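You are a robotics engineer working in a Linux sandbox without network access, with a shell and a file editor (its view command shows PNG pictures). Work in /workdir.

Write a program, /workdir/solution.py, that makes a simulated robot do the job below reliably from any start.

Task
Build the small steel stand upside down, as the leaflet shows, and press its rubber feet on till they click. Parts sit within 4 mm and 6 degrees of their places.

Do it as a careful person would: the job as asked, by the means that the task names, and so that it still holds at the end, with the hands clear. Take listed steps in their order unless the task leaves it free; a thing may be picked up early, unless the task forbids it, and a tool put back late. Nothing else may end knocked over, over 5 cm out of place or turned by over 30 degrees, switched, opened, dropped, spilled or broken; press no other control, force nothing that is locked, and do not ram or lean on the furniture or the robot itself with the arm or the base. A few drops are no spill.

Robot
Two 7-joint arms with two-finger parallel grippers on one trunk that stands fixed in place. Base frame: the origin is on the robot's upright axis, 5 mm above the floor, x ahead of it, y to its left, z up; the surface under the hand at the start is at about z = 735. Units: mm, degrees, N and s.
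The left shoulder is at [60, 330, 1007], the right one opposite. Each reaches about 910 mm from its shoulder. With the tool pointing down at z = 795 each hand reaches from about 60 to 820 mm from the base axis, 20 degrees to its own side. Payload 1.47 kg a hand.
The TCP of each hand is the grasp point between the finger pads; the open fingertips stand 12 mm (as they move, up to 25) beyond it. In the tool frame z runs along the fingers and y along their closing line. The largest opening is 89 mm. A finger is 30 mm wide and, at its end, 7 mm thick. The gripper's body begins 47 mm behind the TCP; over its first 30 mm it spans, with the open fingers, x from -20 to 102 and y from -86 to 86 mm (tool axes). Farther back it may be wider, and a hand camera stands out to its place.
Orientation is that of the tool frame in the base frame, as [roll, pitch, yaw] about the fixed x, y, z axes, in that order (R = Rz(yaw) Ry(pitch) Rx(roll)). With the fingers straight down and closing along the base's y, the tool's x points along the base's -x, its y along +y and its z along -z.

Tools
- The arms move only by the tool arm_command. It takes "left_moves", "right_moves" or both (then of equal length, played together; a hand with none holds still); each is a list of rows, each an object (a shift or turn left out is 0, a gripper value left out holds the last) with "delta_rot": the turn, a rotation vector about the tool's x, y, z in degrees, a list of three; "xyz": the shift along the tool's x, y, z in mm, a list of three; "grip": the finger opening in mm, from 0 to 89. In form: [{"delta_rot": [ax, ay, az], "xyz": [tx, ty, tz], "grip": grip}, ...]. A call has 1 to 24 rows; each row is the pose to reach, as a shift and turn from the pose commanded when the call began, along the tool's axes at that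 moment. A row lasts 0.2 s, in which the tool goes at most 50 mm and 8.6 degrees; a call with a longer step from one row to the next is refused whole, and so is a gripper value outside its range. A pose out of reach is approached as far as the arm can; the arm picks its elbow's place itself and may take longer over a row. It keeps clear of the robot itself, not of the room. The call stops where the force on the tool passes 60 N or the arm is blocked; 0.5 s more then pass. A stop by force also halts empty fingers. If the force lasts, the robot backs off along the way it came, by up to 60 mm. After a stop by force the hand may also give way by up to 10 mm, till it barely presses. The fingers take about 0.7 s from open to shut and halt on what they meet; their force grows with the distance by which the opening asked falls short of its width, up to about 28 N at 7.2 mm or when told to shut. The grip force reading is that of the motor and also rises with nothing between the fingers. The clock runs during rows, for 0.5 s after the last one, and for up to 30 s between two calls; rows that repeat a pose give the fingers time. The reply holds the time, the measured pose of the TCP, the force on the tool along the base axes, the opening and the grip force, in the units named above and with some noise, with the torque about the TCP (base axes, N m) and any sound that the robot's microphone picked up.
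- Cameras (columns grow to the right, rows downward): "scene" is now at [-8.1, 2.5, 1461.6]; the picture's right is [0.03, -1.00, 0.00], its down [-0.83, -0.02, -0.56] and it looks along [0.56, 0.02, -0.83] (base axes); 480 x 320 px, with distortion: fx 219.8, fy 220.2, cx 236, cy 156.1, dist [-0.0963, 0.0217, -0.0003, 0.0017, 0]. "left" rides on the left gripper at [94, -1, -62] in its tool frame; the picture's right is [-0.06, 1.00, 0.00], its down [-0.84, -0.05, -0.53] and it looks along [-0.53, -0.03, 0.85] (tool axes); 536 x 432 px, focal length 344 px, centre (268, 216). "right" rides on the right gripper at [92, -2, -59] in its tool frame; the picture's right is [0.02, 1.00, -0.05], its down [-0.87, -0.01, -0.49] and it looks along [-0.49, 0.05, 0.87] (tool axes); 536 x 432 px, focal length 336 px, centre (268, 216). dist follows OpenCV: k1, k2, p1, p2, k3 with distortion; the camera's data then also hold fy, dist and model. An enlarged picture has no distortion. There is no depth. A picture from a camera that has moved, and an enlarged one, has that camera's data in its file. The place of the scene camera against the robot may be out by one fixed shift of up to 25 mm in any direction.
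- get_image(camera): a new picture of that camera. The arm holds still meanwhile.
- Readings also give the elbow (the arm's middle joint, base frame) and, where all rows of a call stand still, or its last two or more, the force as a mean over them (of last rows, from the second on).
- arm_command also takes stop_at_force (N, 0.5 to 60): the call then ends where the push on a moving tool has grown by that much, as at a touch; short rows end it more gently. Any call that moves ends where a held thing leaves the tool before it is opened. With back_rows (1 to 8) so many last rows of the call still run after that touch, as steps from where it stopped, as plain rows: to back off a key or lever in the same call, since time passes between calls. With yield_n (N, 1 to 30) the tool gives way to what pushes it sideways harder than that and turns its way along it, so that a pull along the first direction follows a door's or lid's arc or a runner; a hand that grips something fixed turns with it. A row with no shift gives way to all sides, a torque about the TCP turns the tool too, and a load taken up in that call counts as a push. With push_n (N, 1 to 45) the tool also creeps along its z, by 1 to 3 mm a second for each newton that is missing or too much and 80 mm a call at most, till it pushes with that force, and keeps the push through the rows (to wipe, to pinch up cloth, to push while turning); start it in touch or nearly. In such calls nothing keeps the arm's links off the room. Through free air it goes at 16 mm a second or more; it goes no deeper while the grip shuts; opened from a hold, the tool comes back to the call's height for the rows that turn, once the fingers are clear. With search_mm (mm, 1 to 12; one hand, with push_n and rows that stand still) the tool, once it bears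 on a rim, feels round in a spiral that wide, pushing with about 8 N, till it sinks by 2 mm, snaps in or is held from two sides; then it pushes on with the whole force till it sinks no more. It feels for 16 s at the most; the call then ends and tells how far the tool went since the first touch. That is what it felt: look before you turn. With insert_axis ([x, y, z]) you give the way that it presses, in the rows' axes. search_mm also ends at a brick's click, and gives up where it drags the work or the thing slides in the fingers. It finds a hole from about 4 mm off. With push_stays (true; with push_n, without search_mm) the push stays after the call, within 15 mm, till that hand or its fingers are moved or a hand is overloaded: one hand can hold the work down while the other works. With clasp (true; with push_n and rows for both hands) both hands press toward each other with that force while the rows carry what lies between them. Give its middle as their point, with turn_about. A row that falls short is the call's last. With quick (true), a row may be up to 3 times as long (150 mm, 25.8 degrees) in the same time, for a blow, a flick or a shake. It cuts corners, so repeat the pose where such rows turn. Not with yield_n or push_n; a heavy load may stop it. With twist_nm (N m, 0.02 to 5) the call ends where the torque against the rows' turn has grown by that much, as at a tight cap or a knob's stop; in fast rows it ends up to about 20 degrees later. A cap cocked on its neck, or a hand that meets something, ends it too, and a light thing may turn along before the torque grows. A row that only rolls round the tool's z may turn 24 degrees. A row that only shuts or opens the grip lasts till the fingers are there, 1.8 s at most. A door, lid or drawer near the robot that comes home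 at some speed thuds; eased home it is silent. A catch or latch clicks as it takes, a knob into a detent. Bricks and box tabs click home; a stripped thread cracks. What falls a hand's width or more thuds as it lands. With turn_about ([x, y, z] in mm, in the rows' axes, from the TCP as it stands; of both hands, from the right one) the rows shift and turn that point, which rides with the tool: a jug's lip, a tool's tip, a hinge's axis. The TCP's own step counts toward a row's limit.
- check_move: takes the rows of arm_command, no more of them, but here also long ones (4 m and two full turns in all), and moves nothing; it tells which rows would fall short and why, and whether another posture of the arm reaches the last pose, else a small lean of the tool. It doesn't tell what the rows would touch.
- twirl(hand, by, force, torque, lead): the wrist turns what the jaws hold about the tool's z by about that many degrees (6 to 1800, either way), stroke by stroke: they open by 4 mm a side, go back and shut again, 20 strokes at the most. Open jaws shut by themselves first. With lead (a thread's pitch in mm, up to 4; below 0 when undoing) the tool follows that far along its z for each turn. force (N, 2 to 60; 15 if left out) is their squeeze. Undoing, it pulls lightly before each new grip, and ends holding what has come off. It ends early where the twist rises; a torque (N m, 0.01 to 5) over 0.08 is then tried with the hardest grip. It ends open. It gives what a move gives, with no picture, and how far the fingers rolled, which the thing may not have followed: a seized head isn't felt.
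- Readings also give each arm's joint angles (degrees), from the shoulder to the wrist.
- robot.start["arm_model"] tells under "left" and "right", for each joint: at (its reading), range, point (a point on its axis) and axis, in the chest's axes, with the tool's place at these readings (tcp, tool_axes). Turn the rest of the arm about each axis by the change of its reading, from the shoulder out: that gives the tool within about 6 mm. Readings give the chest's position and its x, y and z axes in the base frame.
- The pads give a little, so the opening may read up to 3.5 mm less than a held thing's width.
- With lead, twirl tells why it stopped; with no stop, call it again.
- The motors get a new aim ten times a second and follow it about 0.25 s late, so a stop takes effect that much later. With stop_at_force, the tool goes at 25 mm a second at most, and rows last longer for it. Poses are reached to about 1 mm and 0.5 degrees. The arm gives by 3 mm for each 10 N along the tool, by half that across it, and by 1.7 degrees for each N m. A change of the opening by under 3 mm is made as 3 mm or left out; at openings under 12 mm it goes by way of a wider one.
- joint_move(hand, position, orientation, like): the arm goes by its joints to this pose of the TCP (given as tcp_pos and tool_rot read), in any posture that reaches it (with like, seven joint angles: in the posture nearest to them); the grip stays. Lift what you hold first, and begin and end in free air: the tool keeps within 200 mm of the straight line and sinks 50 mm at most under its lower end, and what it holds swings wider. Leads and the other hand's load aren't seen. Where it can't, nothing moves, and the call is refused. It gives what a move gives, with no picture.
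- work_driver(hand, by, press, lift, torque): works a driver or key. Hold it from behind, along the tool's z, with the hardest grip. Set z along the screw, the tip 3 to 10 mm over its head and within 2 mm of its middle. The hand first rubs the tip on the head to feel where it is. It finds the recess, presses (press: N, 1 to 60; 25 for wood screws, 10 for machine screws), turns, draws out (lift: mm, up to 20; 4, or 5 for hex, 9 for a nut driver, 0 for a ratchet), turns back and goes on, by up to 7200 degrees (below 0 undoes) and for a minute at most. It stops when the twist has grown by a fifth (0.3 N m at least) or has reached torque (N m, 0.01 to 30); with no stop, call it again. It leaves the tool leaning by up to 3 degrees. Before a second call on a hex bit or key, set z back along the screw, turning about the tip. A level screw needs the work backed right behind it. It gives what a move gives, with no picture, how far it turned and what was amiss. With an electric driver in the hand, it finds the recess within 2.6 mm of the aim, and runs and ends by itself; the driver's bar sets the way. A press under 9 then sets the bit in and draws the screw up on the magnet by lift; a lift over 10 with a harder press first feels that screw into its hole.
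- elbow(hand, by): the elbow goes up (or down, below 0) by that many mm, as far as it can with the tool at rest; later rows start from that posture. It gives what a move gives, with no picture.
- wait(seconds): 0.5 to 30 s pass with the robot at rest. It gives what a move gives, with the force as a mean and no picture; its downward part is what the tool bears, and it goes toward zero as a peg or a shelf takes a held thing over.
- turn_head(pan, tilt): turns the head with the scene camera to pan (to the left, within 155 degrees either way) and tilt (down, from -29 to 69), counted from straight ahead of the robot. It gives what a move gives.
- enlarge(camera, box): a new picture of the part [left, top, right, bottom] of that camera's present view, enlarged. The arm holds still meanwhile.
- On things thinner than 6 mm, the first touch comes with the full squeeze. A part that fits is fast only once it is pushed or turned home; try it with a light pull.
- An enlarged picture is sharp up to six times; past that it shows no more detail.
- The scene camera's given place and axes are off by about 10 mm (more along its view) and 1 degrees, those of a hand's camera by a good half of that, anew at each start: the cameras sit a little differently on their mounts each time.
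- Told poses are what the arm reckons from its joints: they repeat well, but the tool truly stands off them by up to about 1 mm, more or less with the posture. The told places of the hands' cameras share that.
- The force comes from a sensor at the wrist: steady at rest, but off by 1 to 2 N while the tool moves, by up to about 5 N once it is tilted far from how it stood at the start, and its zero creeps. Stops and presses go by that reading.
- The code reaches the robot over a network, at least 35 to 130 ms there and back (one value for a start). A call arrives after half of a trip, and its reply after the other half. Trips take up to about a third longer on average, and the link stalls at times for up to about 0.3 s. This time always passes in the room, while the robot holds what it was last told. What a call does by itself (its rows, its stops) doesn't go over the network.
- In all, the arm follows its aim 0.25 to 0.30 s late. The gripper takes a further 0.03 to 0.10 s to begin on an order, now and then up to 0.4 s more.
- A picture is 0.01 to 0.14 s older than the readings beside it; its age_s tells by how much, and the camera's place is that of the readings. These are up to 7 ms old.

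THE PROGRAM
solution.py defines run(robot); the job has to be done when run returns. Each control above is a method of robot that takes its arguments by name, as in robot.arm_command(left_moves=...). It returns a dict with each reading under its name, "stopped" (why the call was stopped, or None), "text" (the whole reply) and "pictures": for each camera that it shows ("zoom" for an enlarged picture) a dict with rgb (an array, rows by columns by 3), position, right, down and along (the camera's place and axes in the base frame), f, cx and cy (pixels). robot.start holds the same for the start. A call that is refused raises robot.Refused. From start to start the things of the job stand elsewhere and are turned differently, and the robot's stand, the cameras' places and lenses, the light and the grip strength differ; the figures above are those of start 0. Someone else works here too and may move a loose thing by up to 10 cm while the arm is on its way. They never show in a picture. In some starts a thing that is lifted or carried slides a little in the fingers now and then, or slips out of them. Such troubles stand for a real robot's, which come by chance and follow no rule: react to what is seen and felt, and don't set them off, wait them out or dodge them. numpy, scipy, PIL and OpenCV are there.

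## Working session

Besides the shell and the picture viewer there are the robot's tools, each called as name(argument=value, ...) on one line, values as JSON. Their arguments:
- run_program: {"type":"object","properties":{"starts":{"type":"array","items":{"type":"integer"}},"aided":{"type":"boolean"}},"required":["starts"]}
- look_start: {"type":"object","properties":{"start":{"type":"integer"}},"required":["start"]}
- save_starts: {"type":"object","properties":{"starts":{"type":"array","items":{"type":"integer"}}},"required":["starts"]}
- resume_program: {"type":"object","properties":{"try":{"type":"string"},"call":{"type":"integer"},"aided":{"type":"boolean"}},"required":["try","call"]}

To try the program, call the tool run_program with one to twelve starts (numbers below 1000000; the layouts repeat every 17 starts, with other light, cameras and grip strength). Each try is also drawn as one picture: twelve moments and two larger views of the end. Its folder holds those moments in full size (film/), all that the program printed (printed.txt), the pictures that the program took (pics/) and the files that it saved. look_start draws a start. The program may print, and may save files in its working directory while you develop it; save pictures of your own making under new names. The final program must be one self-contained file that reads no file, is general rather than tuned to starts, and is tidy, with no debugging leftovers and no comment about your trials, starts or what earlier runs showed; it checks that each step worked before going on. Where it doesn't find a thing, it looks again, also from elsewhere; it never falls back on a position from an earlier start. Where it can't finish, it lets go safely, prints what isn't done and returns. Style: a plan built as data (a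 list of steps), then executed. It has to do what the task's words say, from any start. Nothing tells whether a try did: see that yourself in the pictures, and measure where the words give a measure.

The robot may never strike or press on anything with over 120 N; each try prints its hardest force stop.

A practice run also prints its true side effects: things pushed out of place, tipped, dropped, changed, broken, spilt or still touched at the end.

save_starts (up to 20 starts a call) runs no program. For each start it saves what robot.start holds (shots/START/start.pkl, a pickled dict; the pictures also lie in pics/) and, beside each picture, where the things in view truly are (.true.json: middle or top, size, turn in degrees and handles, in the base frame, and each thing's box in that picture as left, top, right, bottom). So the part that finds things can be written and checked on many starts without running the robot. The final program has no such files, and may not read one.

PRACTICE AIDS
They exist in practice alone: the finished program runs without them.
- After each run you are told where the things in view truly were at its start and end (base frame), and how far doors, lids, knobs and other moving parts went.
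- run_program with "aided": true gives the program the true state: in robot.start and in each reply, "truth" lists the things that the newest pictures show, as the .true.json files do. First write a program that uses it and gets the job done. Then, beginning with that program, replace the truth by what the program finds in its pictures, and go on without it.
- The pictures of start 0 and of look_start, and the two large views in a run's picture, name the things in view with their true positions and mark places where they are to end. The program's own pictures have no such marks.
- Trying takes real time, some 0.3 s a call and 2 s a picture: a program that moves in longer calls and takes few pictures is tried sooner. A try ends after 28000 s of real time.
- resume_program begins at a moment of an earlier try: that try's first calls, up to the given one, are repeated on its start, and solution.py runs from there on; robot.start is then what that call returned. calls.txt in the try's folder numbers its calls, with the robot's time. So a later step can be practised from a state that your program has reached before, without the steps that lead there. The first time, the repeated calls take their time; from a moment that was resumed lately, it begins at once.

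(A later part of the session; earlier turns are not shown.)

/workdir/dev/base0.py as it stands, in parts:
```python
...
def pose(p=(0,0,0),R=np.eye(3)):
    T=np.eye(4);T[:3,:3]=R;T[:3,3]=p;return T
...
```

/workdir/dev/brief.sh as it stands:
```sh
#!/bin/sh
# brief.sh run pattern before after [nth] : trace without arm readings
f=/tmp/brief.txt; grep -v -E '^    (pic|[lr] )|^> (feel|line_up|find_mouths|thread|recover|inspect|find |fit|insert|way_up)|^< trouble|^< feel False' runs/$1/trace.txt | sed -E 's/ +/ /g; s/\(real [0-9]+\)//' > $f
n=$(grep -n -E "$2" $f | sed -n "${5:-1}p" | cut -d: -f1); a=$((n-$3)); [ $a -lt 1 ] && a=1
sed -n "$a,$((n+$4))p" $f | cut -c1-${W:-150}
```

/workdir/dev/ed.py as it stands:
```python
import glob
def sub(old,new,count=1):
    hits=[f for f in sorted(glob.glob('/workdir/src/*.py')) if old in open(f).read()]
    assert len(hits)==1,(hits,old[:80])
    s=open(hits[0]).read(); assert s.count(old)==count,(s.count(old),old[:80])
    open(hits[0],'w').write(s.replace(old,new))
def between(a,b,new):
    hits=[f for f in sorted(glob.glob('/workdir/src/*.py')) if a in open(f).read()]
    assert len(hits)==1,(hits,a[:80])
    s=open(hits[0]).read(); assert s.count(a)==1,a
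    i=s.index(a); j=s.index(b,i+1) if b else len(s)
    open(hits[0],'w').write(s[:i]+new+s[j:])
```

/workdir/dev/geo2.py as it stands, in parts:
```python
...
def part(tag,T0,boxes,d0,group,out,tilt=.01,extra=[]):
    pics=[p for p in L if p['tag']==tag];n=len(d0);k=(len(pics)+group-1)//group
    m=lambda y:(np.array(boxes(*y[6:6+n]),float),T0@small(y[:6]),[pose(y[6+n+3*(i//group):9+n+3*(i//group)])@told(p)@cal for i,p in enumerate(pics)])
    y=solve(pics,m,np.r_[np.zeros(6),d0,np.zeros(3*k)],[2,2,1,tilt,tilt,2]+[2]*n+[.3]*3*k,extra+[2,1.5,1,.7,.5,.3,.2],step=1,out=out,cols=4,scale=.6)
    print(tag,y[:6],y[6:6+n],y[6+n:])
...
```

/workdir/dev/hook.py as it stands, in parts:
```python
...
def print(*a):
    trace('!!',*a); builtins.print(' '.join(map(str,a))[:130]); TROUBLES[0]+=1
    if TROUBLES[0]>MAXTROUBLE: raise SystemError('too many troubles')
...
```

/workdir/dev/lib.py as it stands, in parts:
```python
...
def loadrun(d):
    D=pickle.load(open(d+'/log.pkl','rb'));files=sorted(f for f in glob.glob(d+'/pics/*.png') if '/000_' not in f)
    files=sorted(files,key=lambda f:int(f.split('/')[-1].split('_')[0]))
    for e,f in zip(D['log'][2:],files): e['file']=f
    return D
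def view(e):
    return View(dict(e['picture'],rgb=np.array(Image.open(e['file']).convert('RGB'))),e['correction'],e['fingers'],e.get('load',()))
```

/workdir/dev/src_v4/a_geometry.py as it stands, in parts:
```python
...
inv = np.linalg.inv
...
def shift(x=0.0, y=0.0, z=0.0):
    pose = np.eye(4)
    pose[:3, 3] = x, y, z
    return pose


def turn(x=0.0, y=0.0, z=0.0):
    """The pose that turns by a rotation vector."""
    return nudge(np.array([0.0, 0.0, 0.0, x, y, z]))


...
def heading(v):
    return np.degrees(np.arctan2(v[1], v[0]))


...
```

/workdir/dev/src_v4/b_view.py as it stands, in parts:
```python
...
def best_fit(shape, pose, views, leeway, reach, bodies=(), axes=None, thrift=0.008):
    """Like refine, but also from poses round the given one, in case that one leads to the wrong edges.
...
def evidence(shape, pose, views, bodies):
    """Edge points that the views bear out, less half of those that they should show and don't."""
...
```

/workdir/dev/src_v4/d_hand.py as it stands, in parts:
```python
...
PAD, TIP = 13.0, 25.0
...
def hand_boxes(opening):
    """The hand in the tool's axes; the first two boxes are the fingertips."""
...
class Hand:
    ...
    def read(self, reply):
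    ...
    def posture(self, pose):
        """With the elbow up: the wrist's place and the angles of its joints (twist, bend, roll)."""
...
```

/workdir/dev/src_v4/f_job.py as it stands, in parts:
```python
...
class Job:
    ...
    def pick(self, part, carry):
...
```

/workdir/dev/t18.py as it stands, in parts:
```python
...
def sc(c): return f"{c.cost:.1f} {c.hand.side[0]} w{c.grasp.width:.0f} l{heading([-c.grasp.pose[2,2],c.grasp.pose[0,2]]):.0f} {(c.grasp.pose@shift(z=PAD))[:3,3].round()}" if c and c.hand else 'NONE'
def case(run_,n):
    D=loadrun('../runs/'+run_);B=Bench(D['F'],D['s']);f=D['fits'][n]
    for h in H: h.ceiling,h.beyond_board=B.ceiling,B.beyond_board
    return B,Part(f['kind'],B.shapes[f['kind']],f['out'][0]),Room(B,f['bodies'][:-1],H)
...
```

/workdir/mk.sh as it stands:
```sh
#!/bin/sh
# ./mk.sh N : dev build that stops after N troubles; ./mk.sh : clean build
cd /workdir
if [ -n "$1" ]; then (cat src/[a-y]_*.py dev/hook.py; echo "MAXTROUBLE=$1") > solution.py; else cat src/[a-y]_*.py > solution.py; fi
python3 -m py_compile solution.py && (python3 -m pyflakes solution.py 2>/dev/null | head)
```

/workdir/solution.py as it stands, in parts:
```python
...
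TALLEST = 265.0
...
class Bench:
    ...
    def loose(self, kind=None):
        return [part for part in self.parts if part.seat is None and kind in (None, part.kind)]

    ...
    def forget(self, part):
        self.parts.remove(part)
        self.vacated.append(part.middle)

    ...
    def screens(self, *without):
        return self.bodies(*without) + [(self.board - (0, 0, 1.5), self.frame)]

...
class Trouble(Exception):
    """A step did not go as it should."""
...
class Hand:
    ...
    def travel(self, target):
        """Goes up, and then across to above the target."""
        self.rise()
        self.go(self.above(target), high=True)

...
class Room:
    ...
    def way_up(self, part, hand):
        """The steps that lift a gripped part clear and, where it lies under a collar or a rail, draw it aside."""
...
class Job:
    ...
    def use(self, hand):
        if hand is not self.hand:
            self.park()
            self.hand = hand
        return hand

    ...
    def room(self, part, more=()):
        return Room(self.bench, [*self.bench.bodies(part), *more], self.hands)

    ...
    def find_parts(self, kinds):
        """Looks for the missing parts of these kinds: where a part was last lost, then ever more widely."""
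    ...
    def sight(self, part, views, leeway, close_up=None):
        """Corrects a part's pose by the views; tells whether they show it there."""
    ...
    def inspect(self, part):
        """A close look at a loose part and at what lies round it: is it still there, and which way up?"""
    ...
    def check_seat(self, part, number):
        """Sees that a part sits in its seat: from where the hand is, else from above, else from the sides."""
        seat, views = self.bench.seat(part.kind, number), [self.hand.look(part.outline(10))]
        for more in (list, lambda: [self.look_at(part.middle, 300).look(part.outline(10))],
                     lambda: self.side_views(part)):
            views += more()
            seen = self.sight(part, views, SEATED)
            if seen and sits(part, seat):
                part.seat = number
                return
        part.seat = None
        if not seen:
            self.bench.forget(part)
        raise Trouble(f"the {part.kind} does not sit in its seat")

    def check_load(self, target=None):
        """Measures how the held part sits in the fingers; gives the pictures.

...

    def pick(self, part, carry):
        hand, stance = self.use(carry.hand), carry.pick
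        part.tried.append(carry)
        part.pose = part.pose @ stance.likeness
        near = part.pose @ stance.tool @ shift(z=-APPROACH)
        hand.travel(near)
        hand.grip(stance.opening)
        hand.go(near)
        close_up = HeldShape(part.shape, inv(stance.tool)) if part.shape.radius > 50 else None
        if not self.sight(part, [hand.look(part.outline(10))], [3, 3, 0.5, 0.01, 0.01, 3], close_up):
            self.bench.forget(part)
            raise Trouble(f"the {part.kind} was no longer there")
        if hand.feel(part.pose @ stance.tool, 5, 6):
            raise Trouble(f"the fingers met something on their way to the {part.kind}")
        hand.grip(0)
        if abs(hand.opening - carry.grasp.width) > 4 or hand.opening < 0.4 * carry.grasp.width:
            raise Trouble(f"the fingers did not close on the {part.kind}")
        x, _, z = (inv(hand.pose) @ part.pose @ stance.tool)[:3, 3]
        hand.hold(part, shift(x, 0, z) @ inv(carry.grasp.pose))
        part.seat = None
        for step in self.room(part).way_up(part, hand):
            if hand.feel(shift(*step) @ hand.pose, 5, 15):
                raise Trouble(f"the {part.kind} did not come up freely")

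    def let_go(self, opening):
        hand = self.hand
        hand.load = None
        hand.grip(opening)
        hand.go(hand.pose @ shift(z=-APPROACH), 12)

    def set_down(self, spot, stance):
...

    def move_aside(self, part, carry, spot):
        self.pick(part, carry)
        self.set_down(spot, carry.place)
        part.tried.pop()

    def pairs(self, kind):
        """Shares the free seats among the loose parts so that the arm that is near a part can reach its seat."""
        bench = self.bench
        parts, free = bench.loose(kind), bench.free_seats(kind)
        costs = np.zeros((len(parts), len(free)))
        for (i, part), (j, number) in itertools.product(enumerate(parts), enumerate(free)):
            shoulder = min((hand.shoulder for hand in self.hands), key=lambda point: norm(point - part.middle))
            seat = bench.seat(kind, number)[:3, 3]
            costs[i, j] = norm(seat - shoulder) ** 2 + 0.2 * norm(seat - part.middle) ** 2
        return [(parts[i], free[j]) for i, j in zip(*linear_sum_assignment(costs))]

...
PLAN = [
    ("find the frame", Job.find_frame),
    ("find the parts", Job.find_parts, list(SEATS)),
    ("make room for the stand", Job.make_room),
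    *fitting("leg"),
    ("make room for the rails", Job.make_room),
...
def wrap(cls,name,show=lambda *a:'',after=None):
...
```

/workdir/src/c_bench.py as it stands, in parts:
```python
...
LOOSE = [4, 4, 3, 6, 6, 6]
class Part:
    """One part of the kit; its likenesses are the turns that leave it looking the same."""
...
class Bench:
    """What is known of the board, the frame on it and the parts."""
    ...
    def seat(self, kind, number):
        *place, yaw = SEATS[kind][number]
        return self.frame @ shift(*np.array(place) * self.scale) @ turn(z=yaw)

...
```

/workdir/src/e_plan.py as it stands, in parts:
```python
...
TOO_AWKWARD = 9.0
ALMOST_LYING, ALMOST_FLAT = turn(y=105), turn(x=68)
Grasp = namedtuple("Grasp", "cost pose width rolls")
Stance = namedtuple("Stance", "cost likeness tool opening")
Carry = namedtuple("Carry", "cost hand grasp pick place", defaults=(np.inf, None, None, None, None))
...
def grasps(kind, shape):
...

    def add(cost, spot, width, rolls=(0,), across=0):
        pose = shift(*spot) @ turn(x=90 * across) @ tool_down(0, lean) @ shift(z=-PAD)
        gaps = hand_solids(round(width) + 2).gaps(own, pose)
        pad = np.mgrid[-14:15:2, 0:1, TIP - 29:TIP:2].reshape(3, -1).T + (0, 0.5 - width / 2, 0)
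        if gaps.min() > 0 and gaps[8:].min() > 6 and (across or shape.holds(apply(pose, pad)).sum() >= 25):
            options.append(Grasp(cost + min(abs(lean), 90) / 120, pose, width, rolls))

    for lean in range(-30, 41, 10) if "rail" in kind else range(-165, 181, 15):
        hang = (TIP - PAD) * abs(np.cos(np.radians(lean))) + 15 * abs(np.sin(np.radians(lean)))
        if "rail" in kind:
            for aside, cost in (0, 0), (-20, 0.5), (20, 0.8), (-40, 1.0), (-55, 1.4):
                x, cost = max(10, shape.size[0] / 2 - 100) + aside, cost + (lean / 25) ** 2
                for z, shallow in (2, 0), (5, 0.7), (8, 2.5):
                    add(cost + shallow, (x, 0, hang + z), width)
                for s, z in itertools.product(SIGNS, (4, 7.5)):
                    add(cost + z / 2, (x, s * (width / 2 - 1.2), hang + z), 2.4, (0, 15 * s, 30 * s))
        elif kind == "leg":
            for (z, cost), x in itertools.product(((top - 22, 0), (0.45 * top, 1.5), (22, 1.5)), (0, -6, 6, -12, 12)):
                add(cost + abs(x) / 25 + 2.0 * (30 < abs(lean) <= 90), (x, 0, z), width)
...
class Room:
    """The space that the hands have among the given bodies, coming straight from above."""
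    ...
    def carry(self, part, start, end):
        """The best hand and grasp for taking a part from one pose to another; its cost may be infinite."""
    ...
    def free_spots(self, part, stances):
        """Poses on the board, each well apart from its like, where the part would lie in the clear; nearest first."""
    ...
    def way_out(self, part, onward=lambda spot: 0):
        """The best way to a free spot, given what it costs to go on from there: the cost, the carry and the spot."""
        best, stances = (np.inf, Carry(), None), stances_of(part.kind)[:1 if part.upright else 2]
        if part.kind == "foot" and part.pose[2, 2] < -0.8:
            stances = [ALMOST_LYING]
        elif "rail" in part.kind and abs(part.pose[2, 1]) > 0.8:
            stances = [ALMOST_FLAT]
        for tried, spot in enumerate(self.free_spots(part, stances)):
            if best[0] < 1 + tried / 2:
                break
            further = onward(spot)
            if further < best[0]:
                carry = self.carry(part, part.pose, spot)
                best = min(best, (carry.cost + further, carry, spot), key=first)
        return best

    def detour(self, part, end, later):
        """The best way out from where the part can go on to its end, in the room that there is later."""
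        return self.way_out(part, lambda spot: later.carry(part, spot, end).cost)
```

```bash
cd /workdir/dev && cat > t27.py <<'E'
from t18 import *
for n in 66,90:
    B,p,R=case('030_start109',n);S=B.seat(p.kind,1);t=time.time();d=R.detour(p,S,R);print(p.middle,sc(R.carry(p,p.pose,S)),d[0],sc(d[1]),time.time()-t)
    q=Part('long rail',B.shapes['long rail'],B.seat('long rail',0)); print([ (s[:3,3].round(),round(heading(s[:,0]))) for s in R.free_spots(q,[np.eye(4)])])
B,p,R=case('030_start106',181);S=B.seat(p.kind,1);t=time.time();d=R.detour(p,S,R);print(p.middle,sc(R.carry(p,p.pose,S)),d[0],sc(d[1]),time.time()-t)
E
python3 t27.py
```

```text
[ 434.94 -182.82  765.2 ] 4.7 r w2 l0 [-10. -14.  20.] 5.799552082649557 5.0 r w2 l0 [-10. -14.  20.] 3.8521745204925537
[(array([346., 239., 756.]), -45), (array([446., 180., 756.]), 0), (array([ 448., -200.,  756.]), 0), (array([386., 220., 756.]), -90), (array([ 348., -281.,  756.]), 45)]
[ 434.99 -182.83  765.15] NONE inf NONE 4.435854196548462
[(array([346., 239., 756.]), -45), (array([446., 180., 756.]), 0), (array([ 448., -280.,  756.]), 0), (array([386., 220., 756.]), -90), (array([ 348., -281.,  756.]), 45), (array([ 368., -200.,  756.]), 0)]
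[ 658.61 -319.01  756.81] 2.2 r w28 l90 [ 0.  0. 12.] 2.805039900917535 1.4 r w28 l90 [ 0.  0. 12.] 3.8103508949279785
```

```bash
cd /workdir && cp -r src dev/src_v5 && cat > /tmp/e.py <<'E'
exec(open('/workdir/dev/ed.py').read())
sub('''    for lean in range(-30, 41, 10) if "rail" in kind else range(-165, 181, 15):
        hang = (TIP - PAD) * abs(np.cos(np.radians(lean))) + 15 * abs(np.sin(np.radians(lean)))
        if "rail" in kind:
''','''    for lean in [*range(-30, 41, 10), 160, 180, 200] if "rail" in kind else range(-165, 181, 15):
        hang = (TIP - PAD) * abs(np.cos(np.radians(lean))) + 15 * abs(np.sin(np.radians(lean)))
        if "rail" in kind and lean > 90:
            for x, z in itertools.product((25, -25, 45, -45), (2, 6)):
                add((abs(x) - 25) / 25 + z / 6, (x, 0, top - hang - z), width)
        elif "rail" in kind:
''')
sub('''        for tried, spot in enumerate(self.free_spots(part, stances)):
''','''        overturned = "rail" in part.kind and part.pose[2, 2] < -0.6
        for tried, spot in enumerate(MEETINGS if overturned else self.free_spots(part, stances)):
''')
sub('''        """The best way to a free spot, given what it costs to go on from there: the cost, the carry and the spot."""
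''','''        """The best way to a free spot, given what it costs to go on from there: the cost, the carry and the spot.

        A rail that lies upside down is not set down but held out, for the other hand to take.
        """
''')
sub('''ALMOST_LYING, ALMOST_FLAT = turn(y=105), turn(x=68)
''','''ALMOST_LYING, ALMOST_FLAT = turn(y=105), turn(x=68)
MEETINGS = [shift(520, 0, 1110) @ turn(z=yaw) @ turn(y=90) for yaw in (90, -90)]
''')
E
python3 /tmp/e.py; cd dev; grep -n -E "FIT.*inspect long" ../runs/030_start107/trace.txt | cut -c1-60 | head; cat > t28.py <<'E'
from t18 import *
D=loadrun('../runs/030_start107')
ns=[n for n,f in enumerate(D['fits']) if f.get('tag')=='inspect' and f['kind']=='long rail' and f['out'][0][2,2]<-0.5]
print(ns)
for n in ns[:1]+ns[2:5]:
    B,p,R=case('030_start107',n);S=B.seat(p.kind,1);t=time.time();d=R.detour(p,S,R);print(p.middle,p.pose[2,:3],sc(R.carry(p,p.pose,S)),d[0],sc(d[1]),time.time()-t)
for kind in 'long rail','short rail':
  for x in 440,480,520,560,600:
    MEETINGS[:]=[shift(x, 0, 1110) @ turn(z=yaw) @ turn(y=90) for yaw in (90, -90)]
    p=Part(kind,B.shapes[kind],B.frame@shift(-250,-60,0)@turn(z=70)@B.shapes[kind].flip)
    R=Room(B,B.fixtures,H);c,give,spot=R.way_out(p)
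    p.pose=spot@give.place.likeness;tool=p.pose@give.place.tool;taker=[h for h in H if h is not give.hand]
    c2,take,s2=Room(B,B.fixtures+[(hand_boxes(32),tool)],taker).way_out(p);t2=p.pose@take.pick.likeness@take.pick.tool
    print(kind,x,sc(give),f'{give.place.cost:.1f}',tool[:3,3].round(),tool[:3,2],np.round(give.hand.posture(tool)[1:]),'|',sc(take),f'{take.pick.cost:.1f}',t2[:3,3].round(),t2[:3,2],np.round(take.hand.posture(t2)[1:]))
E
python3 t28.py
```

```text
712:  FIT 55 inspect long rail sup 0.82 d [-0.48  0.37 -1.09
779:  FIT 59 inspect long rail sup 0.75 d [-0.12  0.03 -0.26
919:  FIT 73 inspect long rail sup 0.73 d [ 0.57 -0.03  1.29
1390:  FIT 108 inspect long rail sup 0.79 d [0.77 0.4  1.83]
1455:  FIT 112 inspect long rail sup 0.88 d [-0.12  0.18 -0.
1907:  FIT 145 inspect long rail sup 0.88 d [ 0.07 -0.14 -0.
2387:  FIT 180 inspect long rail sup 0.88 d [-0.05  0.12  0.
2835:  FIT 213 inspect long rail sup 0.87 d [ 0.06 -0.04 -0.
3274:  FIT 246 inspect long rail sup 0.86 d [ 0.06 -0.08  0.
3725:  FIT 279 inspect long rail sup 0.86 d [ 0.05  0.04 -0.
[73, 112, 145, 180, 213, 246, 279, 312, 345, 378]
[720.72 -51.39 765.9 ] [-0.18 -0.2  -0.96] NONE 4.569494598918922 3.2 r w32 l160 [-25.   0.  -5.] 0.34134507179260254
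[504.5  -17.02 779.03] [-0.  0. -1.] NONE 3.315332525328772 2.5 l w32 l160 [-45.   0.  -5.] 0.4040369987487793
[504.45 -16.9  779.12] [-0.  0. -1.] NONE 3.304927477312494 2.5 l w32 l160 [-45.   0.  -5.] 0.3985147476196289
[504.51 -16.94 779.06] [-0.  0. -1.] NONE 3.307567781331942 2.5 l w32 l160 [-45.   0.  -5.] 0.4068796634674072
long rail 440 1.4 l w32 l160 [-25.   0.  -5.] 0.3 [ 440.   17. 1139.] [ 0.   -0.94 -0.34] [  77.   68. -107.] | 2.0 r w32 l-10 [-13.   0.  16.] 0.7 [ 440.  -29. 1099.] [-0.    0.98 -0.17] [ 88.  75. 122.]
long rail 480 1.4 l w32 l160 [-25.   0.  -5.] 0.3 [ 480.   17. 1139.] [ 0.   -0.94 -0.34] [  76.   70. -108.] | 1.9 r w32 l-10 [-13.   0.  16.] 0.7 [ 480.  -29. 1099.] [-0.    0.98 -0.17] [ 87.  76. 122.]
long rail 520 1.3 l w32 l160 [-25.   0.  -5.] 0.3 [ 520.   17. 1139.] [ 0.   -0.94 -0.34] [  75.   71. -107.] | 1.9 r w32 l-10 [-13.   0.  16.] 0.7 [ 520.  -29. 1099.] [-0.    0.98 -0.17] [ 86.  77. 121.]
long rail 560 1.3 l w32 l160 [-25.   0.  -5.] 0.3 [ 560.   17. 1139.] [ 0.   -0.94 -0.34] [  75.   73. -106.] | 1.9 r w32 l-10 [-13.   0.  16.] 0.6 [ 560.  -29. 1099.] [-0.    0.98 -0.17] [ 86.  78. 120.]
long rail 600 1.3 l w32 l160 [-25.   0.  -5.] 0.2 [ 600.   17. 1139.] [ 0.   -0.94 -0.34] [  74.   74. -105.] | 1.8 r w32 l-10 [-13.   0.  16.] 0.6 [ 600.  -29. 1099.] [-0.    0.98 -0.17] [ 85.  79. 117.]
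short rail 440 1.4 l w32 l160 [-25.   0.  -5.] 0.3 [ 440.   17. 1139.] [ 0.   -0.94 -0.34] [  77.   68. -107.] | 1.7 r w32 l-10 [-10.   0.  16.] 0.9 [ 440.  -29. 1102.] [-0.    0.98 -0.17] [ 88.  75. 122.]
short rail 480 1.4 l w32 l160 [-25.   0.  -5.] 0.3 [ 480.   17. 1139.] [ 0.   -0.94 -0.34] [  76.   70. -108.] | 1.7 r w32 l-10 [-10.   0.  16.] 0.9 [ 480.  -29. 1102.] [-0.    0.98 -0.17] [ 87.  76. 122.]
short rail 520 1.3 l w32 l160 [-25.   0.  -5.] 0.3 [ 520.   17. 1139.] [ 0.   -0.94 -0.34] [  75.   71. -107.] | 1.6 r w32 l-10 [-10.   0.  16.] 0.9 [ 520.  -29. 1102.] [-0.    0.98 -0.17] [ 86.  77. 121.]
short rail 560 1.3 l w32 l160 [-25.   0.  -5.] 0.3 [ 560.   17. 1139.] [ 0.   -0.94 -0.34] [  75.   73. -106.] | 1.6 r w32 l-10 [-10.   0.  16.] 0.8 [ 560.  -29. 1102.] [-0.    0.98 -0.17] [ 85.  78. 119.]
short rail 600 1.3 l w32 l160 [-25.   0.  -5.] 0.2 [ 600.   17. 1139.] [ 0.   -0.94 -0.34] [  74.   74. -105.] | 1.6 r w32 l-10 [-10.   0.  16.] 0.8 [ 600.  -29. 1102.] [-0.    0.98 -0.17] [ 85.  79. 117.]
```

```bash
cd /workdir && cat > /tmp/e.py <<'E'
exec(open('/workdir/dev/ed.py').read())
sub('''    def pick(self, part, carry):
        hand, stance = self.use(carry.hand), carry.pick
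''','''    def take(self, part, carry):
        """Closes the fingers on a part, after a last look at it from close by."""
        hand, stance = carry.hand, carry.pick
''')
sub('''        part.seat = None
        for step in self.room(part).way_up(part, hand):
''','''        part.seat = None

    def pick(self, part, carry):
        hand = self.use(carry.hand)
        self.take(part, carry)
        for step in self.room(part).way_up(part, hand):
''')
between('''    def move_aside(self, part, carry, spot):''','''    def pairs(self, kind)''','''    def hand_over(self, meeting):
        """Holds the load out and has the other hand take it; gives that hand's carry to a free spot, and the spot."""
        giver, part = self.hand, self.hand.load
        taker = next(hand for hand in self.hands if hand is not giver)
        giver.travel(meeting @ inv(giver.within))
        self.check_load(meeting @ inv(giver.within))
        bodies = [*self.bench.bodies(part), (hand_boxes(giver.opening), giver.pose)]
        _, carry, spot = Room(self.bench, bodies, [taker]).way_out(part)
        if not carry.hand:
            raise Trouble(f"the other hand can't take the {part.kind}")
        try:
            self.take(part, carry)
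        finally:
            holder, self.hand = (taker, giver) if taker.load else (giver, taker)
            self.let_go(carry.pick.opening)
            self.use(holder)
        return carry, spot

    def move_aside(self, part, carry, spot):
        self.pick(part, carry)
        if spot[2, 3] > self.bench.level + TALLEST:
            carry, spot = self.hand_over(spot @ carry.place.likeness)
        self.set_down(spot, carry.place)
        part.tried.pop()

''')
sub('''        self.parts.remove(part)
''','''        self.parts = [each for each in self.parts if each is not part]
''')
E
python3 /tmp/e.py; cat > dev/flip.py <<'E'
# ---- dev only: turns two rails upside down first
wrap(Job,'hand_over');wrap(Job,'take',lambda j,p,c:f"{p.kind} {sc(c)}")
def _flip(job,kind):
    global stances_of
    job.find_parts([kind]); part=job.bench.loose(kind)[0]; job.inspect(part); room=job.room(part)
    carry,spot=min(((room.carry(part,part.pose,m),m) for m in MEETINGS),key=lambda o:o[0].cost)
    keep=stances_of; stances_of=lambda k:[turn(x=180)]
    try: job.move_aside(part,carry,spot)
    finally: stances_of=keep
    part.tried.clear(); job.bench.forget(part); job.find_parts([kind])
PLAN[2:2]=[('flip',_flip,'long rail'),('flip',_flip,'short rail')]
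del PLAN[[s[0] for s in PLAN].index('fit sleeve 1'):-1]
E
./mk.sh 5; cat dev/flip.py >> solution.py; python3 -m py_compile solution.py; grep -n "def levelled" -A10 src/a_geometry.py
```

```text
72:def levelled(pose, pivot, most):
73-    """The pose turned about a point until one of its axes is upright, unless that is too far a turn."""
74-    axis = max([*pose[:3, :3].T, *-pose[:3, :3].T], key=lambda axis: axis[2])
75-    righting = unit(np.cross(axis, UP)) * angle(axis, UP) * (angle(axis, UP) < most)
76-    return shift(*pivot) @ turn(*righting) @ shift(*-pivot) @ pose
77-
78-
79-def tool_down(yaw, lean=0.0):
80-    """Fingers down with the camera toward yaw; a lean above 0 lifts the camera's side."""
81-    return turn(z=yaw) @ turn(y=-lean) @ turn(x=180)
82-
```

run_program(starts=[110,111])

```text
start 110: the program ran to its end; ended at 1147 s after 716 calls; force stops 0; side effects: st short1 is still touched; picture: runs/031_start110/film.png
truly, at the start (base frame, mm): stand leg middle [548.0, 275.0, 828.0], turned 90.0 degrees; square sleeve middle [676.0, 68.0, 766.0], turned -139.0 degrees; stand leg middle [547.0, -327.0, 828.0], turned 90.0 degrees; square sleeve middle [589.0, -397.0, 766.0], turned -163.0 degrees; stand leg middle [623.0, -327.0, 828.0], turned 90.0 degrees; square sleeve middle [355.0, -281.0, 766.0], turned 28.0 degrees; stand leg middle [624.0, 275.0, 828.0], turned -92.0 degrees; square sleeve middle [506.0, 324.0, 766.0], turned 135.0 degrees; long rail middle [361.0, -77.0, 753.0], turned -89.0 degrees; long rail middle [511.0, 192.0, 753.0], turned 180.0 degrees; short rail middle [392.0, -454.0, 752.0], turned 62.0 degrees; short rail middle [498.0, -284.0, 753.0], turned -152.0 degrees; rubber foot middle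 [353.0, 348.0, 756.0], turned -105.0 degrees; rubber foot middle [692.0, -356.0, 752.0], turned 146.0 degrees; rubber foot middle [616.0, -173.0, 756.0], turned -12.0 degrees; rubber foot middle [571.0, 407.0, 749.0], turned -172.0 degrees
truly, at the end (base frame, mm): stand leg middle [421.0, 81.0, 831.0], turned 0.0 degrees; square sleeve middle [676.0, 68.0, 766.0], turned -139.0 degrees; stand leg middle [420.0, -133.0, 831.0], turned 90.0 degrees; square sleeve middle [589.0, -397.0, 766.0], turned -163.0 degrees; stand leg middle [577.0, -133.0, 831.0], turned 90.0 degrees; square sleeve middle [355.0, -281.0, 766.0], turned 28.0 degrees; stand leg middle [578.0, 81.0, 831.0], turned 180.0 degrees; square sleeve middle [506.0, 324.0, 766.0], turned 135.0 degrees; long rail middle [421.0, -26.0, 859.0], turned -90.0 degrees; long rail middle [578.0, -26.0, 859.0], turned 90.0 degrees; short rail middle [392.0, -454.0, 752.0], turned 62.0 degrees; short rail middle [502.0, 175.0, 753.0], turned 174.0 degrees; rubber foot middle [353.0, 348.0, 756.0], turned -105.0 degrees; rubber foot middle [691.0, -355.0, 752.0], turned 148.0 degrees; rubber foot middle [616.0, -173.0, 756.0], turned -12.0 degrees; rubber foot middle [571.0, 407.0, 749.0], turned -172.0 degrees
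fit short rail 1: the short rail is not seen in the fingers
fit short rail 1: the fingers did not close on the short rail
fit short rail 1: a part was not where it had been
fit short rail 1: the short rail is not seen in the fingers
fit short rail 1: the fingers did not close on the short rail
fit short rail 1: the fingers did not close on the short rail

start 111: the program ran to its end; ended at 1089 s after 639 calls; force stops 0; side effects: the hand isn't clear of st long0; picture: runs/031_start111/film.png
truly, at the start (base frame, mm): stand leg middle [667.0, 253.0, 839.0], turned 86.0 degrees; square sleeve middle [602.0, 409.0, 768.0], turned -74.0 degrees; stand leg middle [629.0, -338.0, 839.0], turned 86.0 degrees; square sleeve middle [719.0, -395.0, 779.0], turned 130.0 degrees; stand leg middle [704.0, -342.0, 839.0], turned 86.0 degrees; square sleeve middle [611.0, -420.0, 779.0], turned 137.0 degrees; stand leg middle [742.0, 248.0, 839.0], turned 86.0 degrees; square sleeve middle [723.0, 330.0, 779.0], turned -92.0 degrees; long rail middle [612.0, 134.0, 766.0], turned 176.0 degrees; long rail middle [628.0, 198.0, 766.0], turned -179.0 degrees; short rail middle [473.0, -483.0, 762.0], turned -89.0 degrees; short rail middle [735.0, -73.0, 766.0], turned -88.0 degrees; rubber foot middle [579.0, 290.0, 769.0], turned -161.0 degrees; rubber foot middle [422.0, -52.0, 769.0], turned 36.0 degrees; rubber foot middle [414.0, -238.0, 769.0], turned -128.0 degrees; rubber foot middle [674.0, 327.0, 769.0], turned 138.0 degrees
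truly, at the end (base frame, mm): stand leg middle [532.0, 71.0, 842.0], turned -4.0 degrees; square sleeve middle [602.0, 409.0, 768.0], turned -74.0 degrees; stand leg middle [517.0, -139.0, 842.0], turned 86.0 degrees; square sleeve middle [719.0, -395.0, 779.0], turned 130.0 degrees; stand leg middle [671.0, -150.0, 842.0], turned 86.0 degrees; square sleeve middle [611.0, -420.0, 779.0], turned 137.0 degrees; stand leg middle [685.0, 60.0, 842.0], turned -4.0 degrees; square sleeve middle [723.0, 330.0, 779.0], turned -92.0 degrees; long rail middle [534.0, -282.0, 766.0], turned -139.0 degrees; long rail middle [524.0, -34.0, 870.0], turned 86.0 degrees; short rail middle [472.0, 69.0, 766.0], turned -94.0 degrees; short rail middle [543.0, -335.0, 766.0], turned -139.0 degrees; rubber foot middle [579.0, 290.0, 769.0], turned -161.0 degrees; rubber foot middle [422.0, -52.0, 769.0], turned 36.0 degrees; rubber foot middle [414.0, -238.0, 769.0], turned -128.0 degrees; rubber foot middle [674.0, 327.0, 769.0], turned 138.0 degrees
flip: the short rail was no longer there
make room for the stand: the fingers did not close on the short rail
make room for the stand: the short rail slipped out of the fingers
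fit leg 2: the leg slipped out of the fingers
fit long rail 2: the long rail was no longer there
fit long rail 2: the fingers did not close on the long rail
```

```bash
cd /workdir && for r in 031_start110 031_start111; do grep -E "^> (hand_over|take|set_down)|FIT.*(take|hand_over|inspect|set_down) (long|short)|^!!" runs/$r/trace.txt | grep -v "take leg" | sed -E 's/ +/ /g; s/\(real [0-9]+\)//' | cut -c1-130 | head -62; echo; done
```

```text
 FIT 11 inspect long rail sup 0.81 d [-0.19 0.27 -0.09] [ 0.05 -0.02 0.01] pics [32, 33, 34]
> take long rail cost 1.9 right w31 lean -10 [24. 0. 29.] open 51/45 
 FIT 12 take long rail sup 0.80 d [0.93 0.45 0.2 ] [-0. -0. -0.42] pics [35]
> hand_over 
 FIT 13 hand_over long rail sup 0.84 d [0.71 0.17 0.18] [-0.3 0.05 0.27] pics [36, 37]
> take long rail cost 2.1 left w31 lean 180 [ 25. 0. -14.] open 51/45 
 FIT 14 take long rail sup 0.75 d [-0.16 -1.56 0.01] [-0. -0.01 -0.18] pics [38]
> set_down [521.8 193.7 760.2] z[-0. -0. -1.] yaw -0.4 
 FIT 15 set_down long rail sup 0.95 d [ 0. -0.04 0.34] [-0. -0.03 0.18] pics [39, 40]
 FIT 18 inspect short rail sup 0.86 d [-0.39 0.14 0.22] [-0.29 -0.36 -0.16] pics [45, 46, 47]
> take short rail cost 2.7 right w31 lean 0 [-45. 0. 27.] open 51/45 
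 FIT 19 take short rail sup 0.96 d [-0.12 -0.72 0.08] [-0. 0. 0.01] pics [48]
> hand_over 
 FIT 20 hand_over short rail sup 0.88 d [-0.55 0.61 0.08] [-0.11 -0.16 -0.04] pics [49, 50]
> take short rail cost 1.5 left w31 lean 160 [-29. 0. -17.] open 51/45 
 FIT 21 take short rail sup 0.76 d [-1.39 -1.38 0.53] [ 0. -0. -0.52] pics [51]
> set_down [361.7 174.9 760.2] z[-0. 0. -1.] yaw -90.4 
 FIT 22 set_down short rail sup 0.82 d [-0.34 -0.3 0.53] [ 0.46 -0.25 -0.02] pics [52, 53]
 FIT 48 inspect long rail sup 0.73 d [-0.17 -0.26 0.32] [-0.31 -1.18 -0.39] pics [98, 99, 100]
> take long rail cost 0.3 right w31 lean 0 [22. 0. 27.] open 51/45 
 FIT 49 take long rail sup 0.88 d [-0.3 0.07 -0.1 ] [ 0. -0. -0.01] pics [105]
 FIT 57 inspect long rail sup 0.81 d [-0.25 -0.38 -0.74] [-0.23 0.13 -0. ] pics [111, 112, 113]
> take long rail cost 1.3 left w31 lean 160 [-29. 0. -17.] open 51/45 
 FIT 58 take long rail sup 0.91 d [-0.44 0.33 -0.24] [-0. -0. 0.01] pics [114]
> hand_over 
 FIT 59 hand_over long rail sup 0.94 d [-0.78 -0.58 0.6 ] [ 0.05 -0.03 0.15] pics [115, 116]
> take long rail cost 1.9 right w31 lean -10 [-16. 0. 29.] open 51/45 
 FIT 60 take long rail sup 0.65 d [ 0.38 1.69 -0.43] [-0.01 0. 2.71] pics [117]
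> set_down [ 538.5 -246.4 747.1] z[0. 0. 1.] yaw -0.4 
 FIT 61 set_down long rail sup 0.83 d [0.16 0.06 0.25] [-0.12 -0.28 0.31] pics [118, 119]
 FIT 62 inspect long rail sup 0.80 d [ 1.26 -0.07 0.17] [-0.04 -0.19 -0.25] pics [121, 122, 123]
> take long rail cost 0.1 right w31 lean 0 [22. 0. 27.] open 51/45 
 FIT 63 take long rail sup 0.87 d [-0.48 0.02 -0.51] [-0. -0. 0.06] pics [128]
 FIT 71 inspect short rail sup 0.48 d [-0.48 0.15 0.55] [-0.28 -4.15 -0.08] pics [134, 135, 136]
> take short rail cost 0.6 left w31 lean 0 [10. 0. 27.] open 51/45 
 FIT 72 take short rail sup 0.56 d [-0.07 0.04 -0.42] [ 0.01 -0. 0.12] pics [141]
!! fit short rail 1: the short rail is not seen in the fingers
> set_down [501.8 193.9 747.1] z[0. 0. 1.] yaw -0.4 
 FIT 76 set_down short rail sup 0.54 d [ 0.59 -0.37 0.15] [-0.11 -0.08 0.37] pics [144, 145]
 FIT 77 inspect short rail sup 0.42 d [ 0.64 -0.24 -0.2 ] [ 0.05 -0.06 -0.05] pics [147, 148, 149]
> take short rail cost 0.5 left w31 lean -10 [12. 0. 29.] open 51/45 
 FIT 78 take short rail sup 0.59 d [-0.72 0.17 -0.08] [ 0. -0. 0.01] pics [154]
!! fit short rail 1: the fingers did not close on the short rail
!! fit short rail 1: a part was not where it had been
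 FIT 80 inspect short rail sup 0.51 d [-0.25 -0.22 0.89] [ 0.2 0. -0.02] pics [160, 161, 162]
> take short rail cost 0.1 left w31 lean 0 [10. 0. 27.] open 51/45 
 FIT 81 take short rail sup 0.56 d [-0.31 -0.46 -0.56] [-0.01 0. 0.29] pics [167]
!! fit short rail 1: the short rail is not seen in the fingers
> set_down [501.8 193.9 747.1] z[0. 0. 1.] yaw -0.4 
 FIT 85 set_down short rail sup 0.55 d [ 0.41 -0.72 -0.93] [-0.28 -0.69 0.71] pics [170, 171]
 FIT 86 inspect short rail sup 0.44 d [0.77 1.21 0.29] [-4.92 0. -0.13] pics [173, 174, 175]
> take short rail cost 0.4 left w31 lean -10 [12. 0. 29.] open 51/45 
 FIT 87 take short rail sup 0.53 d [-0.82 -0.92 -0.55] [-0. 0. 0.01] pics [180]
!! fit short rail 1: the fingers did not close on the short rail
 FIT 88 inspect short rail sup 0.39 d [ 0.56 -3.47 0.36] [-0.08 0. -5.44] pics [182, 183, 184]
> take short rail cost 0.8 left w31 lean 0 [10. 0. 27.] open 51/45 
 FIT 89 take short rail sup 0.58 d [-0.47 -1.37 -0.57] [ 0.01 -0.01 0.05] pics [189]
!! fit short rail 1: the fingers did not close on the short rail

 FIT 11 inspect long rail sup 0.76 d [ 0.33 -0.45 0.22] [-0.18 -0.04 -0.03] pics [32, 33, 34]
> take long rail cost 0.8 left w30 lean 0 [20. 0. 27.] open 50/44 
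 FIT 12 take long rail sup 0.89 d [-0.46 -0.19 -0.39] [-0. 0. -0.02] pics [35]
> hand_over 
 FIT 13 hand_over long rail sup 0.87 d [ 0.23 -0.24 0.99] [ 0.18 -0.25 0.23] pics [36, 37]
> take long rail cost 1.5 right w30 lean 160 [ 21. 0. -18.] open 50/44 
 FIT 14 take long rail sup 0.84 d [-0.03 1.03 0.43] [-0.01 0. -0.4 ] pics [38]
> set_down [ 526. -273.7 772.8] z[ 0. -0. -1.] yaw 41.3 
 FIT 15 set_down long rail sup 0.91 d [ 0.84 -0.1 0.31] [ 0.09 -0.17 0. ] pics [39, 40]
 FIT 17 inspect short rail sup 0.89 d [ 1.21 -1.1 1.95] [-0.2 0.61 0.18] pics [45, 46, 47]
> take short rail cost 1.9 right w30 lean -10 [12. 0. 29.] open 50/44 
 FIT 18 take short rail sup 0.14 d [-6.69 -0.21 0.02] [0. 0. 1.07] pics [48]
!! flip: the short rail was no longer there
 FIT 20 inspect short rail sup 0.86 d [-0.07 -0.35 0.03] [ 0.1 -0.67 0.07] pics [53, 54, 55]
> take short rail cost 1.4 right w30 lean -10 [12. 0. 29.] open 50/44 
 FIT 21 take short rail sup 0.87 d [-0.68 0.5 -0.58] [ 0. -0. 0.02] pics [56]
> hand_over 
 FIT 22 hand_over short rail sup 0.89 d [-0.32 0.04 0.26] [0.16 0.24 0.01] pics [57, 58]
> take short rail cost 2.3 left w30 lean 160 [-49. 0. -18.] open 50/44 
 FIT 23 take short rail sup 0.93 d [-0.12 -0.43 -0.03] [ 0. -0.01 -0.2 ] pics [59]
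> set_down [468.4 70.8 772.8] z[-0. 0. -1.] yaw -93.7 
 FIT 24 set_down short rail sup 0.82 d [-0.3 -0.07 0.7 ] [ 0.06 -0.23 -0.07] pics [60, 61]
 FIT 26 inspect short rail sup 0.85 d [-0.1 0.14 0.72] [-0.9 -0.37 -0.09] pics [66, 67, 68]
> take short rail cost 3.5 right w30 lean -30 [16. 0. 31.] open 50/44 
 FIT 27 take short rail sup 0.86 d [-0.08 -0.71 0.49] [ 0.01 -0.01 0.32] pics [69]
> set_down [ 542. -334.9 759.8] z[0. 0. 1.] yaw 41.3 
 FIT 28 set_down short rail sup 0.86 d [-0.06 -0.05 0.32] [0.04 0. 0.19] pics [70, 71]
 FIT 29 inspect short rail sup 0.47 d [ 0.1 -0.64 1.41] [-0.53 -2.72 0.06] pics [73, 74, 75]
> take short rail cost 0.3 left w30 lean -10 [12. 0. 29.] open 50/44 
 FIT 30 take short rail sup 0.64 d [-0.2 0.25 -0.51] [ 0. -0. -0.16] pics [76]
!! make room for the stand: the fingers did not close on the short rail
 FIT 31 inspect short rail sup 0.53 d [-0.32 -0.24 0.03] [-0.02 0.08 0.57] pics [78, 79, 80]
> take short rail cost 0.4 left w30 lean 0 [10. 0. 27.] open 50/38 
 FIT 32 take short rail sup 0.65 d [ 0.47 -0.09 -0.16] [-0.01 -0. -0.16] pics [81]
!! make room for the stand: the short rail slipped out of the fingers
!! fit leg 2: the leg slipped out of the fingers
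 FIT 63 inspect long rail sup 0.80 d [-0.26 0.25 -0.34] [-0.25 -0.11 0.07] pics [131, 132, 133]
> take long rail cost 0.5 left w30 lean 0 [-0. 0. 27.] open 50/44 
 FIT 64 take long rail sup 0.90 d [-0.04 -0.15 -0.38] [-0. 0. 0.] pics [138]
 FIT 72 inspect long rail sup 0.50 d [-0.12 0.3 -0.79] [-1.04 -0.77 0.08] pics [144, 145, 146]
> take long rail cost 1.1 right w30 lean 0 [20. 0. 27.] open 50/44 
 FIT 73 take long rail sup 0.49 d [ 0.16 -0.26 0.39] [-0. 0. -0.04] pics [151]
!! fit long rail 2: the long rail was no longer there
 FIT 75 inspect long rail sup 0.54 d [-0.12 0.39 -0.84] [0.54 0.53 0.04] pics [156, 157, 158]
> take long rail cost 1.1 right w30 lean 0 [20. 0. 27.] open 50/44 
 FIT 76 take long rail sup 0.53 d [ 0.35 -0.48 -0.26] [ 0. 0. -0.01] pics [163]
!! fit long rail 2: the fingers did not close on the long rail
```

```bash
cd /workdir && grep -n "def evidence" -A22 src/b_view.py; grep -n "def best_fit" -A22 src/b_view.py; cd dev; cat > t29.py <<'E'
from findshow import *
for run_ in sys.argv[1:]:
    D=loadrun('../runs/'+run_);B=Bench(D['F'],D['s'])
    for n,f in enumerate(D['fits']):
        if f.get('tag')=='inspect' and 'rail' in f['kind'] and n<130:
            sh=B.shapes[f['kind']];V=[view(D['log'][i]) for i in f['views']];o=f['out'][0]
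            e=[evidence(sh,p,V,f['bodies']) for p in (o,o@sh.flip)]
            t=time.time();r=[best_fit(sh,p@sh.flip,V,LOOSE,5,f['bodies']) for p in (f['pose'],o)]
            print(run_,n,f"up {o[2,2]:.1f} sup {f['out'][1]:.2f} ev {e[0]:.2f} {e[1]:.2f} |",*[f"sup {s:.2f} ev {evidence(sh,p,V,f['bodies']):.2f} |" for p,s in r],f'{time.time()-t:.1f}')
E
python3 t29.py 031_start110 031_start111 029_start87
```

```text
221:def evidence(shape, pose, views, bodies):
222-    """Edge points that the views bear out, less half of those that they should show and don't."""
223-    total = 0.0
224-    for view in views:
225-        fitted = refine(shape, pose, [view], [0.5] * 6, 1.8, bodies)[0]
226-        points, ways = apply(fitted, shape.points), shape.ways @ fitted[:3, :3].T
227-        seen = view.sees(points, [(shape.boxes, fitted), *bodies])
228-        if seen.any():
229-            total += 1.5 * view.edges_near(points[seen], ways[seen], 0.6)[2].sum() - 0.5 * seen.sum()
230-    return total
231-
232-
233-def scan(shape, turns, middles, views, covered, step):
234-    """Tries each turn at each of its places for the shape's middle; gives the best pose.
235-
236-    covered holds a mask for each view of the pixels that show other things.
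237-    """
238-    points, ways, showing = shape.sketch
239-    points, ways = (each @ turns[:, :3, :3].transpose(0, 2, 1) for each in (points - shape.middle, ways))
240-    centre = middles.mean((0, 1))
241-    total, count = np.zeros(middles.shape[:2]), np.full(middles.shape[:2], 10.0)
242-    for view, mask in zip(views, covered):
243-        toward_eye = (view.pose[:3, 3] - centre) @ turns[:, :3, :3]
199:def best_fit(shape, pose, views, leeway, reach, bodies=(), axes=None, thrift=0.008):
200-    """Like refine, but also from poses round the given one, in case that one leads to the wrong edges.
201-
202-    thrift is the support that a fit has to gain for each of the first few mm that it moves the shape.
203-    """
204-    axes = shift(*apply(pose, shape.middle)) if axes is None else axes
205-    scatter = np.random.default_rng(0).normal(size=(20, 6)) * leeway
206-    steps = [np.zeros(6)] + [s * step for step in np.diag(leeway) if step.max() >= 1 for s in SIGNS]
207-
208-    def merit(fit):
209-        return fit[1] - thrift * min(norm(apply(fit[0] - pose, shape.points), axis=1).mean(), 4)
210-
211-    best = refine(shape, pose, views, leeway, 1.8, bodies, axes)
212-    rounds = (False, steps, reach), (False, 0.5 * scatter, 1.8), (True, 0.3 * scatter[:10], 1.2)
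213-    for from_best, offsets, reach in rounds:
214-        for offset in offsets:
215-            if best[1] < 0.88:
216-                start = axes @ nudge(offset) @ inv(axes) @ (best[0] if from_best else pose)
217-                best = max(best, refine(shape, start, views, leeway, reach, bodies, axes), key=merit)
218-    return best
219-
220-
221-def evidence(shape, pose, views, bodies):
031_start110 11 up 1.0 sup 0.81 ev 807.00 272.50 | sup 0.61 ev 266.50 | sup 0.59 ev 266.50 | 4.9
031_start110 18 up 1.0 sup 0.86 ev 699.50 85.50 | sup 0.79 ev 419.00 | sup 0.68 ev 414.50 | 4.6
031_start110 48 up 1.0 sup 0.73 ev 849.00 239.00 | sup 0.51 ev 390.00 | sup 0.51 ev 306.50 | 5.1
031_start110 57 up -1.0 sup 0.81 ev 649.50 164.00 | sup 0.44 ev -175.00 | sup 0.44 ev -169.00 | 6.4
031_start110 62 up 1.0 sup 0.80 ev 955.00 295.50 | sup 0.50 ev 319.00 | sup 0.51 ev 319.00 | 5.7
031_start110 71 up 1.0 sup 0.48 ev 269.00 -74.00 | sup 0.84 ev 554.00 | sup 0.84 ev 554.00 | 5.1
031_start110 77 up 1.0 sup 0.42 ev 263.50 -1.50 | sup 0.92 ev 549.50 | sup 0.92 ev 554.00 | 1.2
031_start110 80 up 1.0 sup 0.51 ev 306.00 -11.50 | sup 0.89 ev 600.50 | sup 0.89 ev 599.00 | 1.2
031_start110 86 up 1.0 sup 0.44 ev 209.50 -44.50 | sup 0.90 ev 550.00 | sup 0.90 ev 554.50 | 2.7
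031_start110 88 up 1.0 sup 0.39 ev 152.00 -99.50 | sup 0.42 ev 117.00 | sup 0.90 ev 549.50 | 3.2
031_start111 11 up 1.0 sup 0.76 ev 924.50 322.50 | sup 0.53 ev 348.00 | sup 0.52 ev 297.00 | 5.0
031_start111 17 up 1.0 sup 0.89 ev 757.00 151.00 | sup 0.70 ev 446.50 | sup 0.71 ev 399.00 | 4.5
031_start111 20 up 1.0 sup 0.86 ev 767.00 190.00 | sup 0.47 ev 189.50 | sup 0.47 ev 186.50 | 4.7
031_start111 26 up 1.0 sup 0.85 ev 661.00 120.00 | sup 0.71 ev 408.00 | sup 0.74 ev 349.00 | 4.4
031_start111 29 up 1.0 sup 0.47 ev 259.50 -105.50 | sup 0.88 ev 571.00 | sup 0.87 ev 569.50 | 4.4
031_start111 31 up 1.0 sup 0.53 ev 302.50 1.00 | sup 0.88 ev 621.50 | sup 0.88 ev 621.50 | 3.8
031_start111 63 up 1.0 sup 0.80 ev 966.50 299.00 | sup 0.49 ev 294.50 | sup 0.49 ev 298.00 | 4.9
031_start111 72 up 1.0 sup 0.50 ev 305.50 7.50 | sup 0.50 ev 255.50 | sup 0.79 ev 598.50 | 5.1
031_start111 75 up 1.0 sup 0.54 ev 329.00 251.00 | sup 0.53 ev 303.00 | sup 0.80 ev 636.00 | 5.1
029_start87 39 up 1.0 sup 0.78 ev 890.00 361.00 | sup 0.55 ev 239.00 | sup 0.58 ev 275.50 | 4.8
029_start87 48 up 1.0 sup 0.84 ev 946.50 271.00 | sup 0.52 ev 249.00 | sup 0.52 ev 252.00 | 5.1
029_start87 57 up 1.0 sup 0.82 ev 809.00 169.00 | sup 0.45 ev 188.00 | sup 0.55 ev 136.00 | 4.7
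029_start87 66 up 1.0 sup 0.89 ev 790.00 133.00 | sup 0.50 ev 94.50 | sup 0.51 ev 94.50 | 4.7
```

```bash
cd /workdir && cat > /tmp/e.py <<'E'
exec(open('/workdir/dev/ed.py').read())
between('''        as_known, flipped = (evidence''','''            self.sight(part, views, LOOSE)
        part.pose = levelled''','''        flipped, screens = part.pose @ part.shape.flip, bench.screens(part)
        if "rail" in part.kind:
            flipped, _ = best_fit(part.shape, flipped, views, LOOSE, 5, screens)
        as_known, as_flipped = (evidence(part.shape, pose, views, screens) for pose in (part.pose, flipped))
        if part.kind != "sleeve" and as_flipped > as_known + 0.03 * part.upright * abs(as_known):
            part.pose = flipped
''')
E
python3 /tmp/e.py; ./mk.sh 7; cat dev/flip.py >> solution.py; python3 -m py_compile solution.py; dev/brief.sh 031_start111 "FIT 24 " 0 12
```

```text
 FIT 24 set_down short rail sup 0.82 d [-0.3 -0.07 0.7 ] [ 0.06 -0.23 -0.07] pics [60, 61]
< feel True [ 1.08 -0.65 4.15] [-0.24 -0.09 0.06]
> forget short rail [469.56 70. 765.65] 
< find short rail plain_fits [750. -45. 765.]t1 [470. 71. 775.]t3
> make_room 
 FIT 26 inspect short rail sup 0.85 d [-0.1 0.14 0.72] [-0.9 -0.37 -0.09] pics [66, 67, 68]
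< inspect [749.61 -45.14 765.44] [749.6 -45.1 759. ] z[-0. 0. 1.] yaw -88.3
> pick short rail cost 3.5 right w30 lean -30 [16. 0. 31.] open 50/44 
> take short rail cost 3.5 right w30 lean -30 [16. 0. 31.] open 50/44 
 FIT 27 take short rail sup 0.86 d [-0.08 -0.71 0.49] [ 0.01 -0.01 0.32] pics [69]
< way_up [array([ 0., 0., 35.])]
> set_down [ 542. -334.9 759.8] z[0. 0. 1.] yaw 41.3 
 FIT 28 set_down short rail sup 0.86 d [-0.06 -0.05 0.32] [0.04 0. 0.19] pics [70, 71]
```

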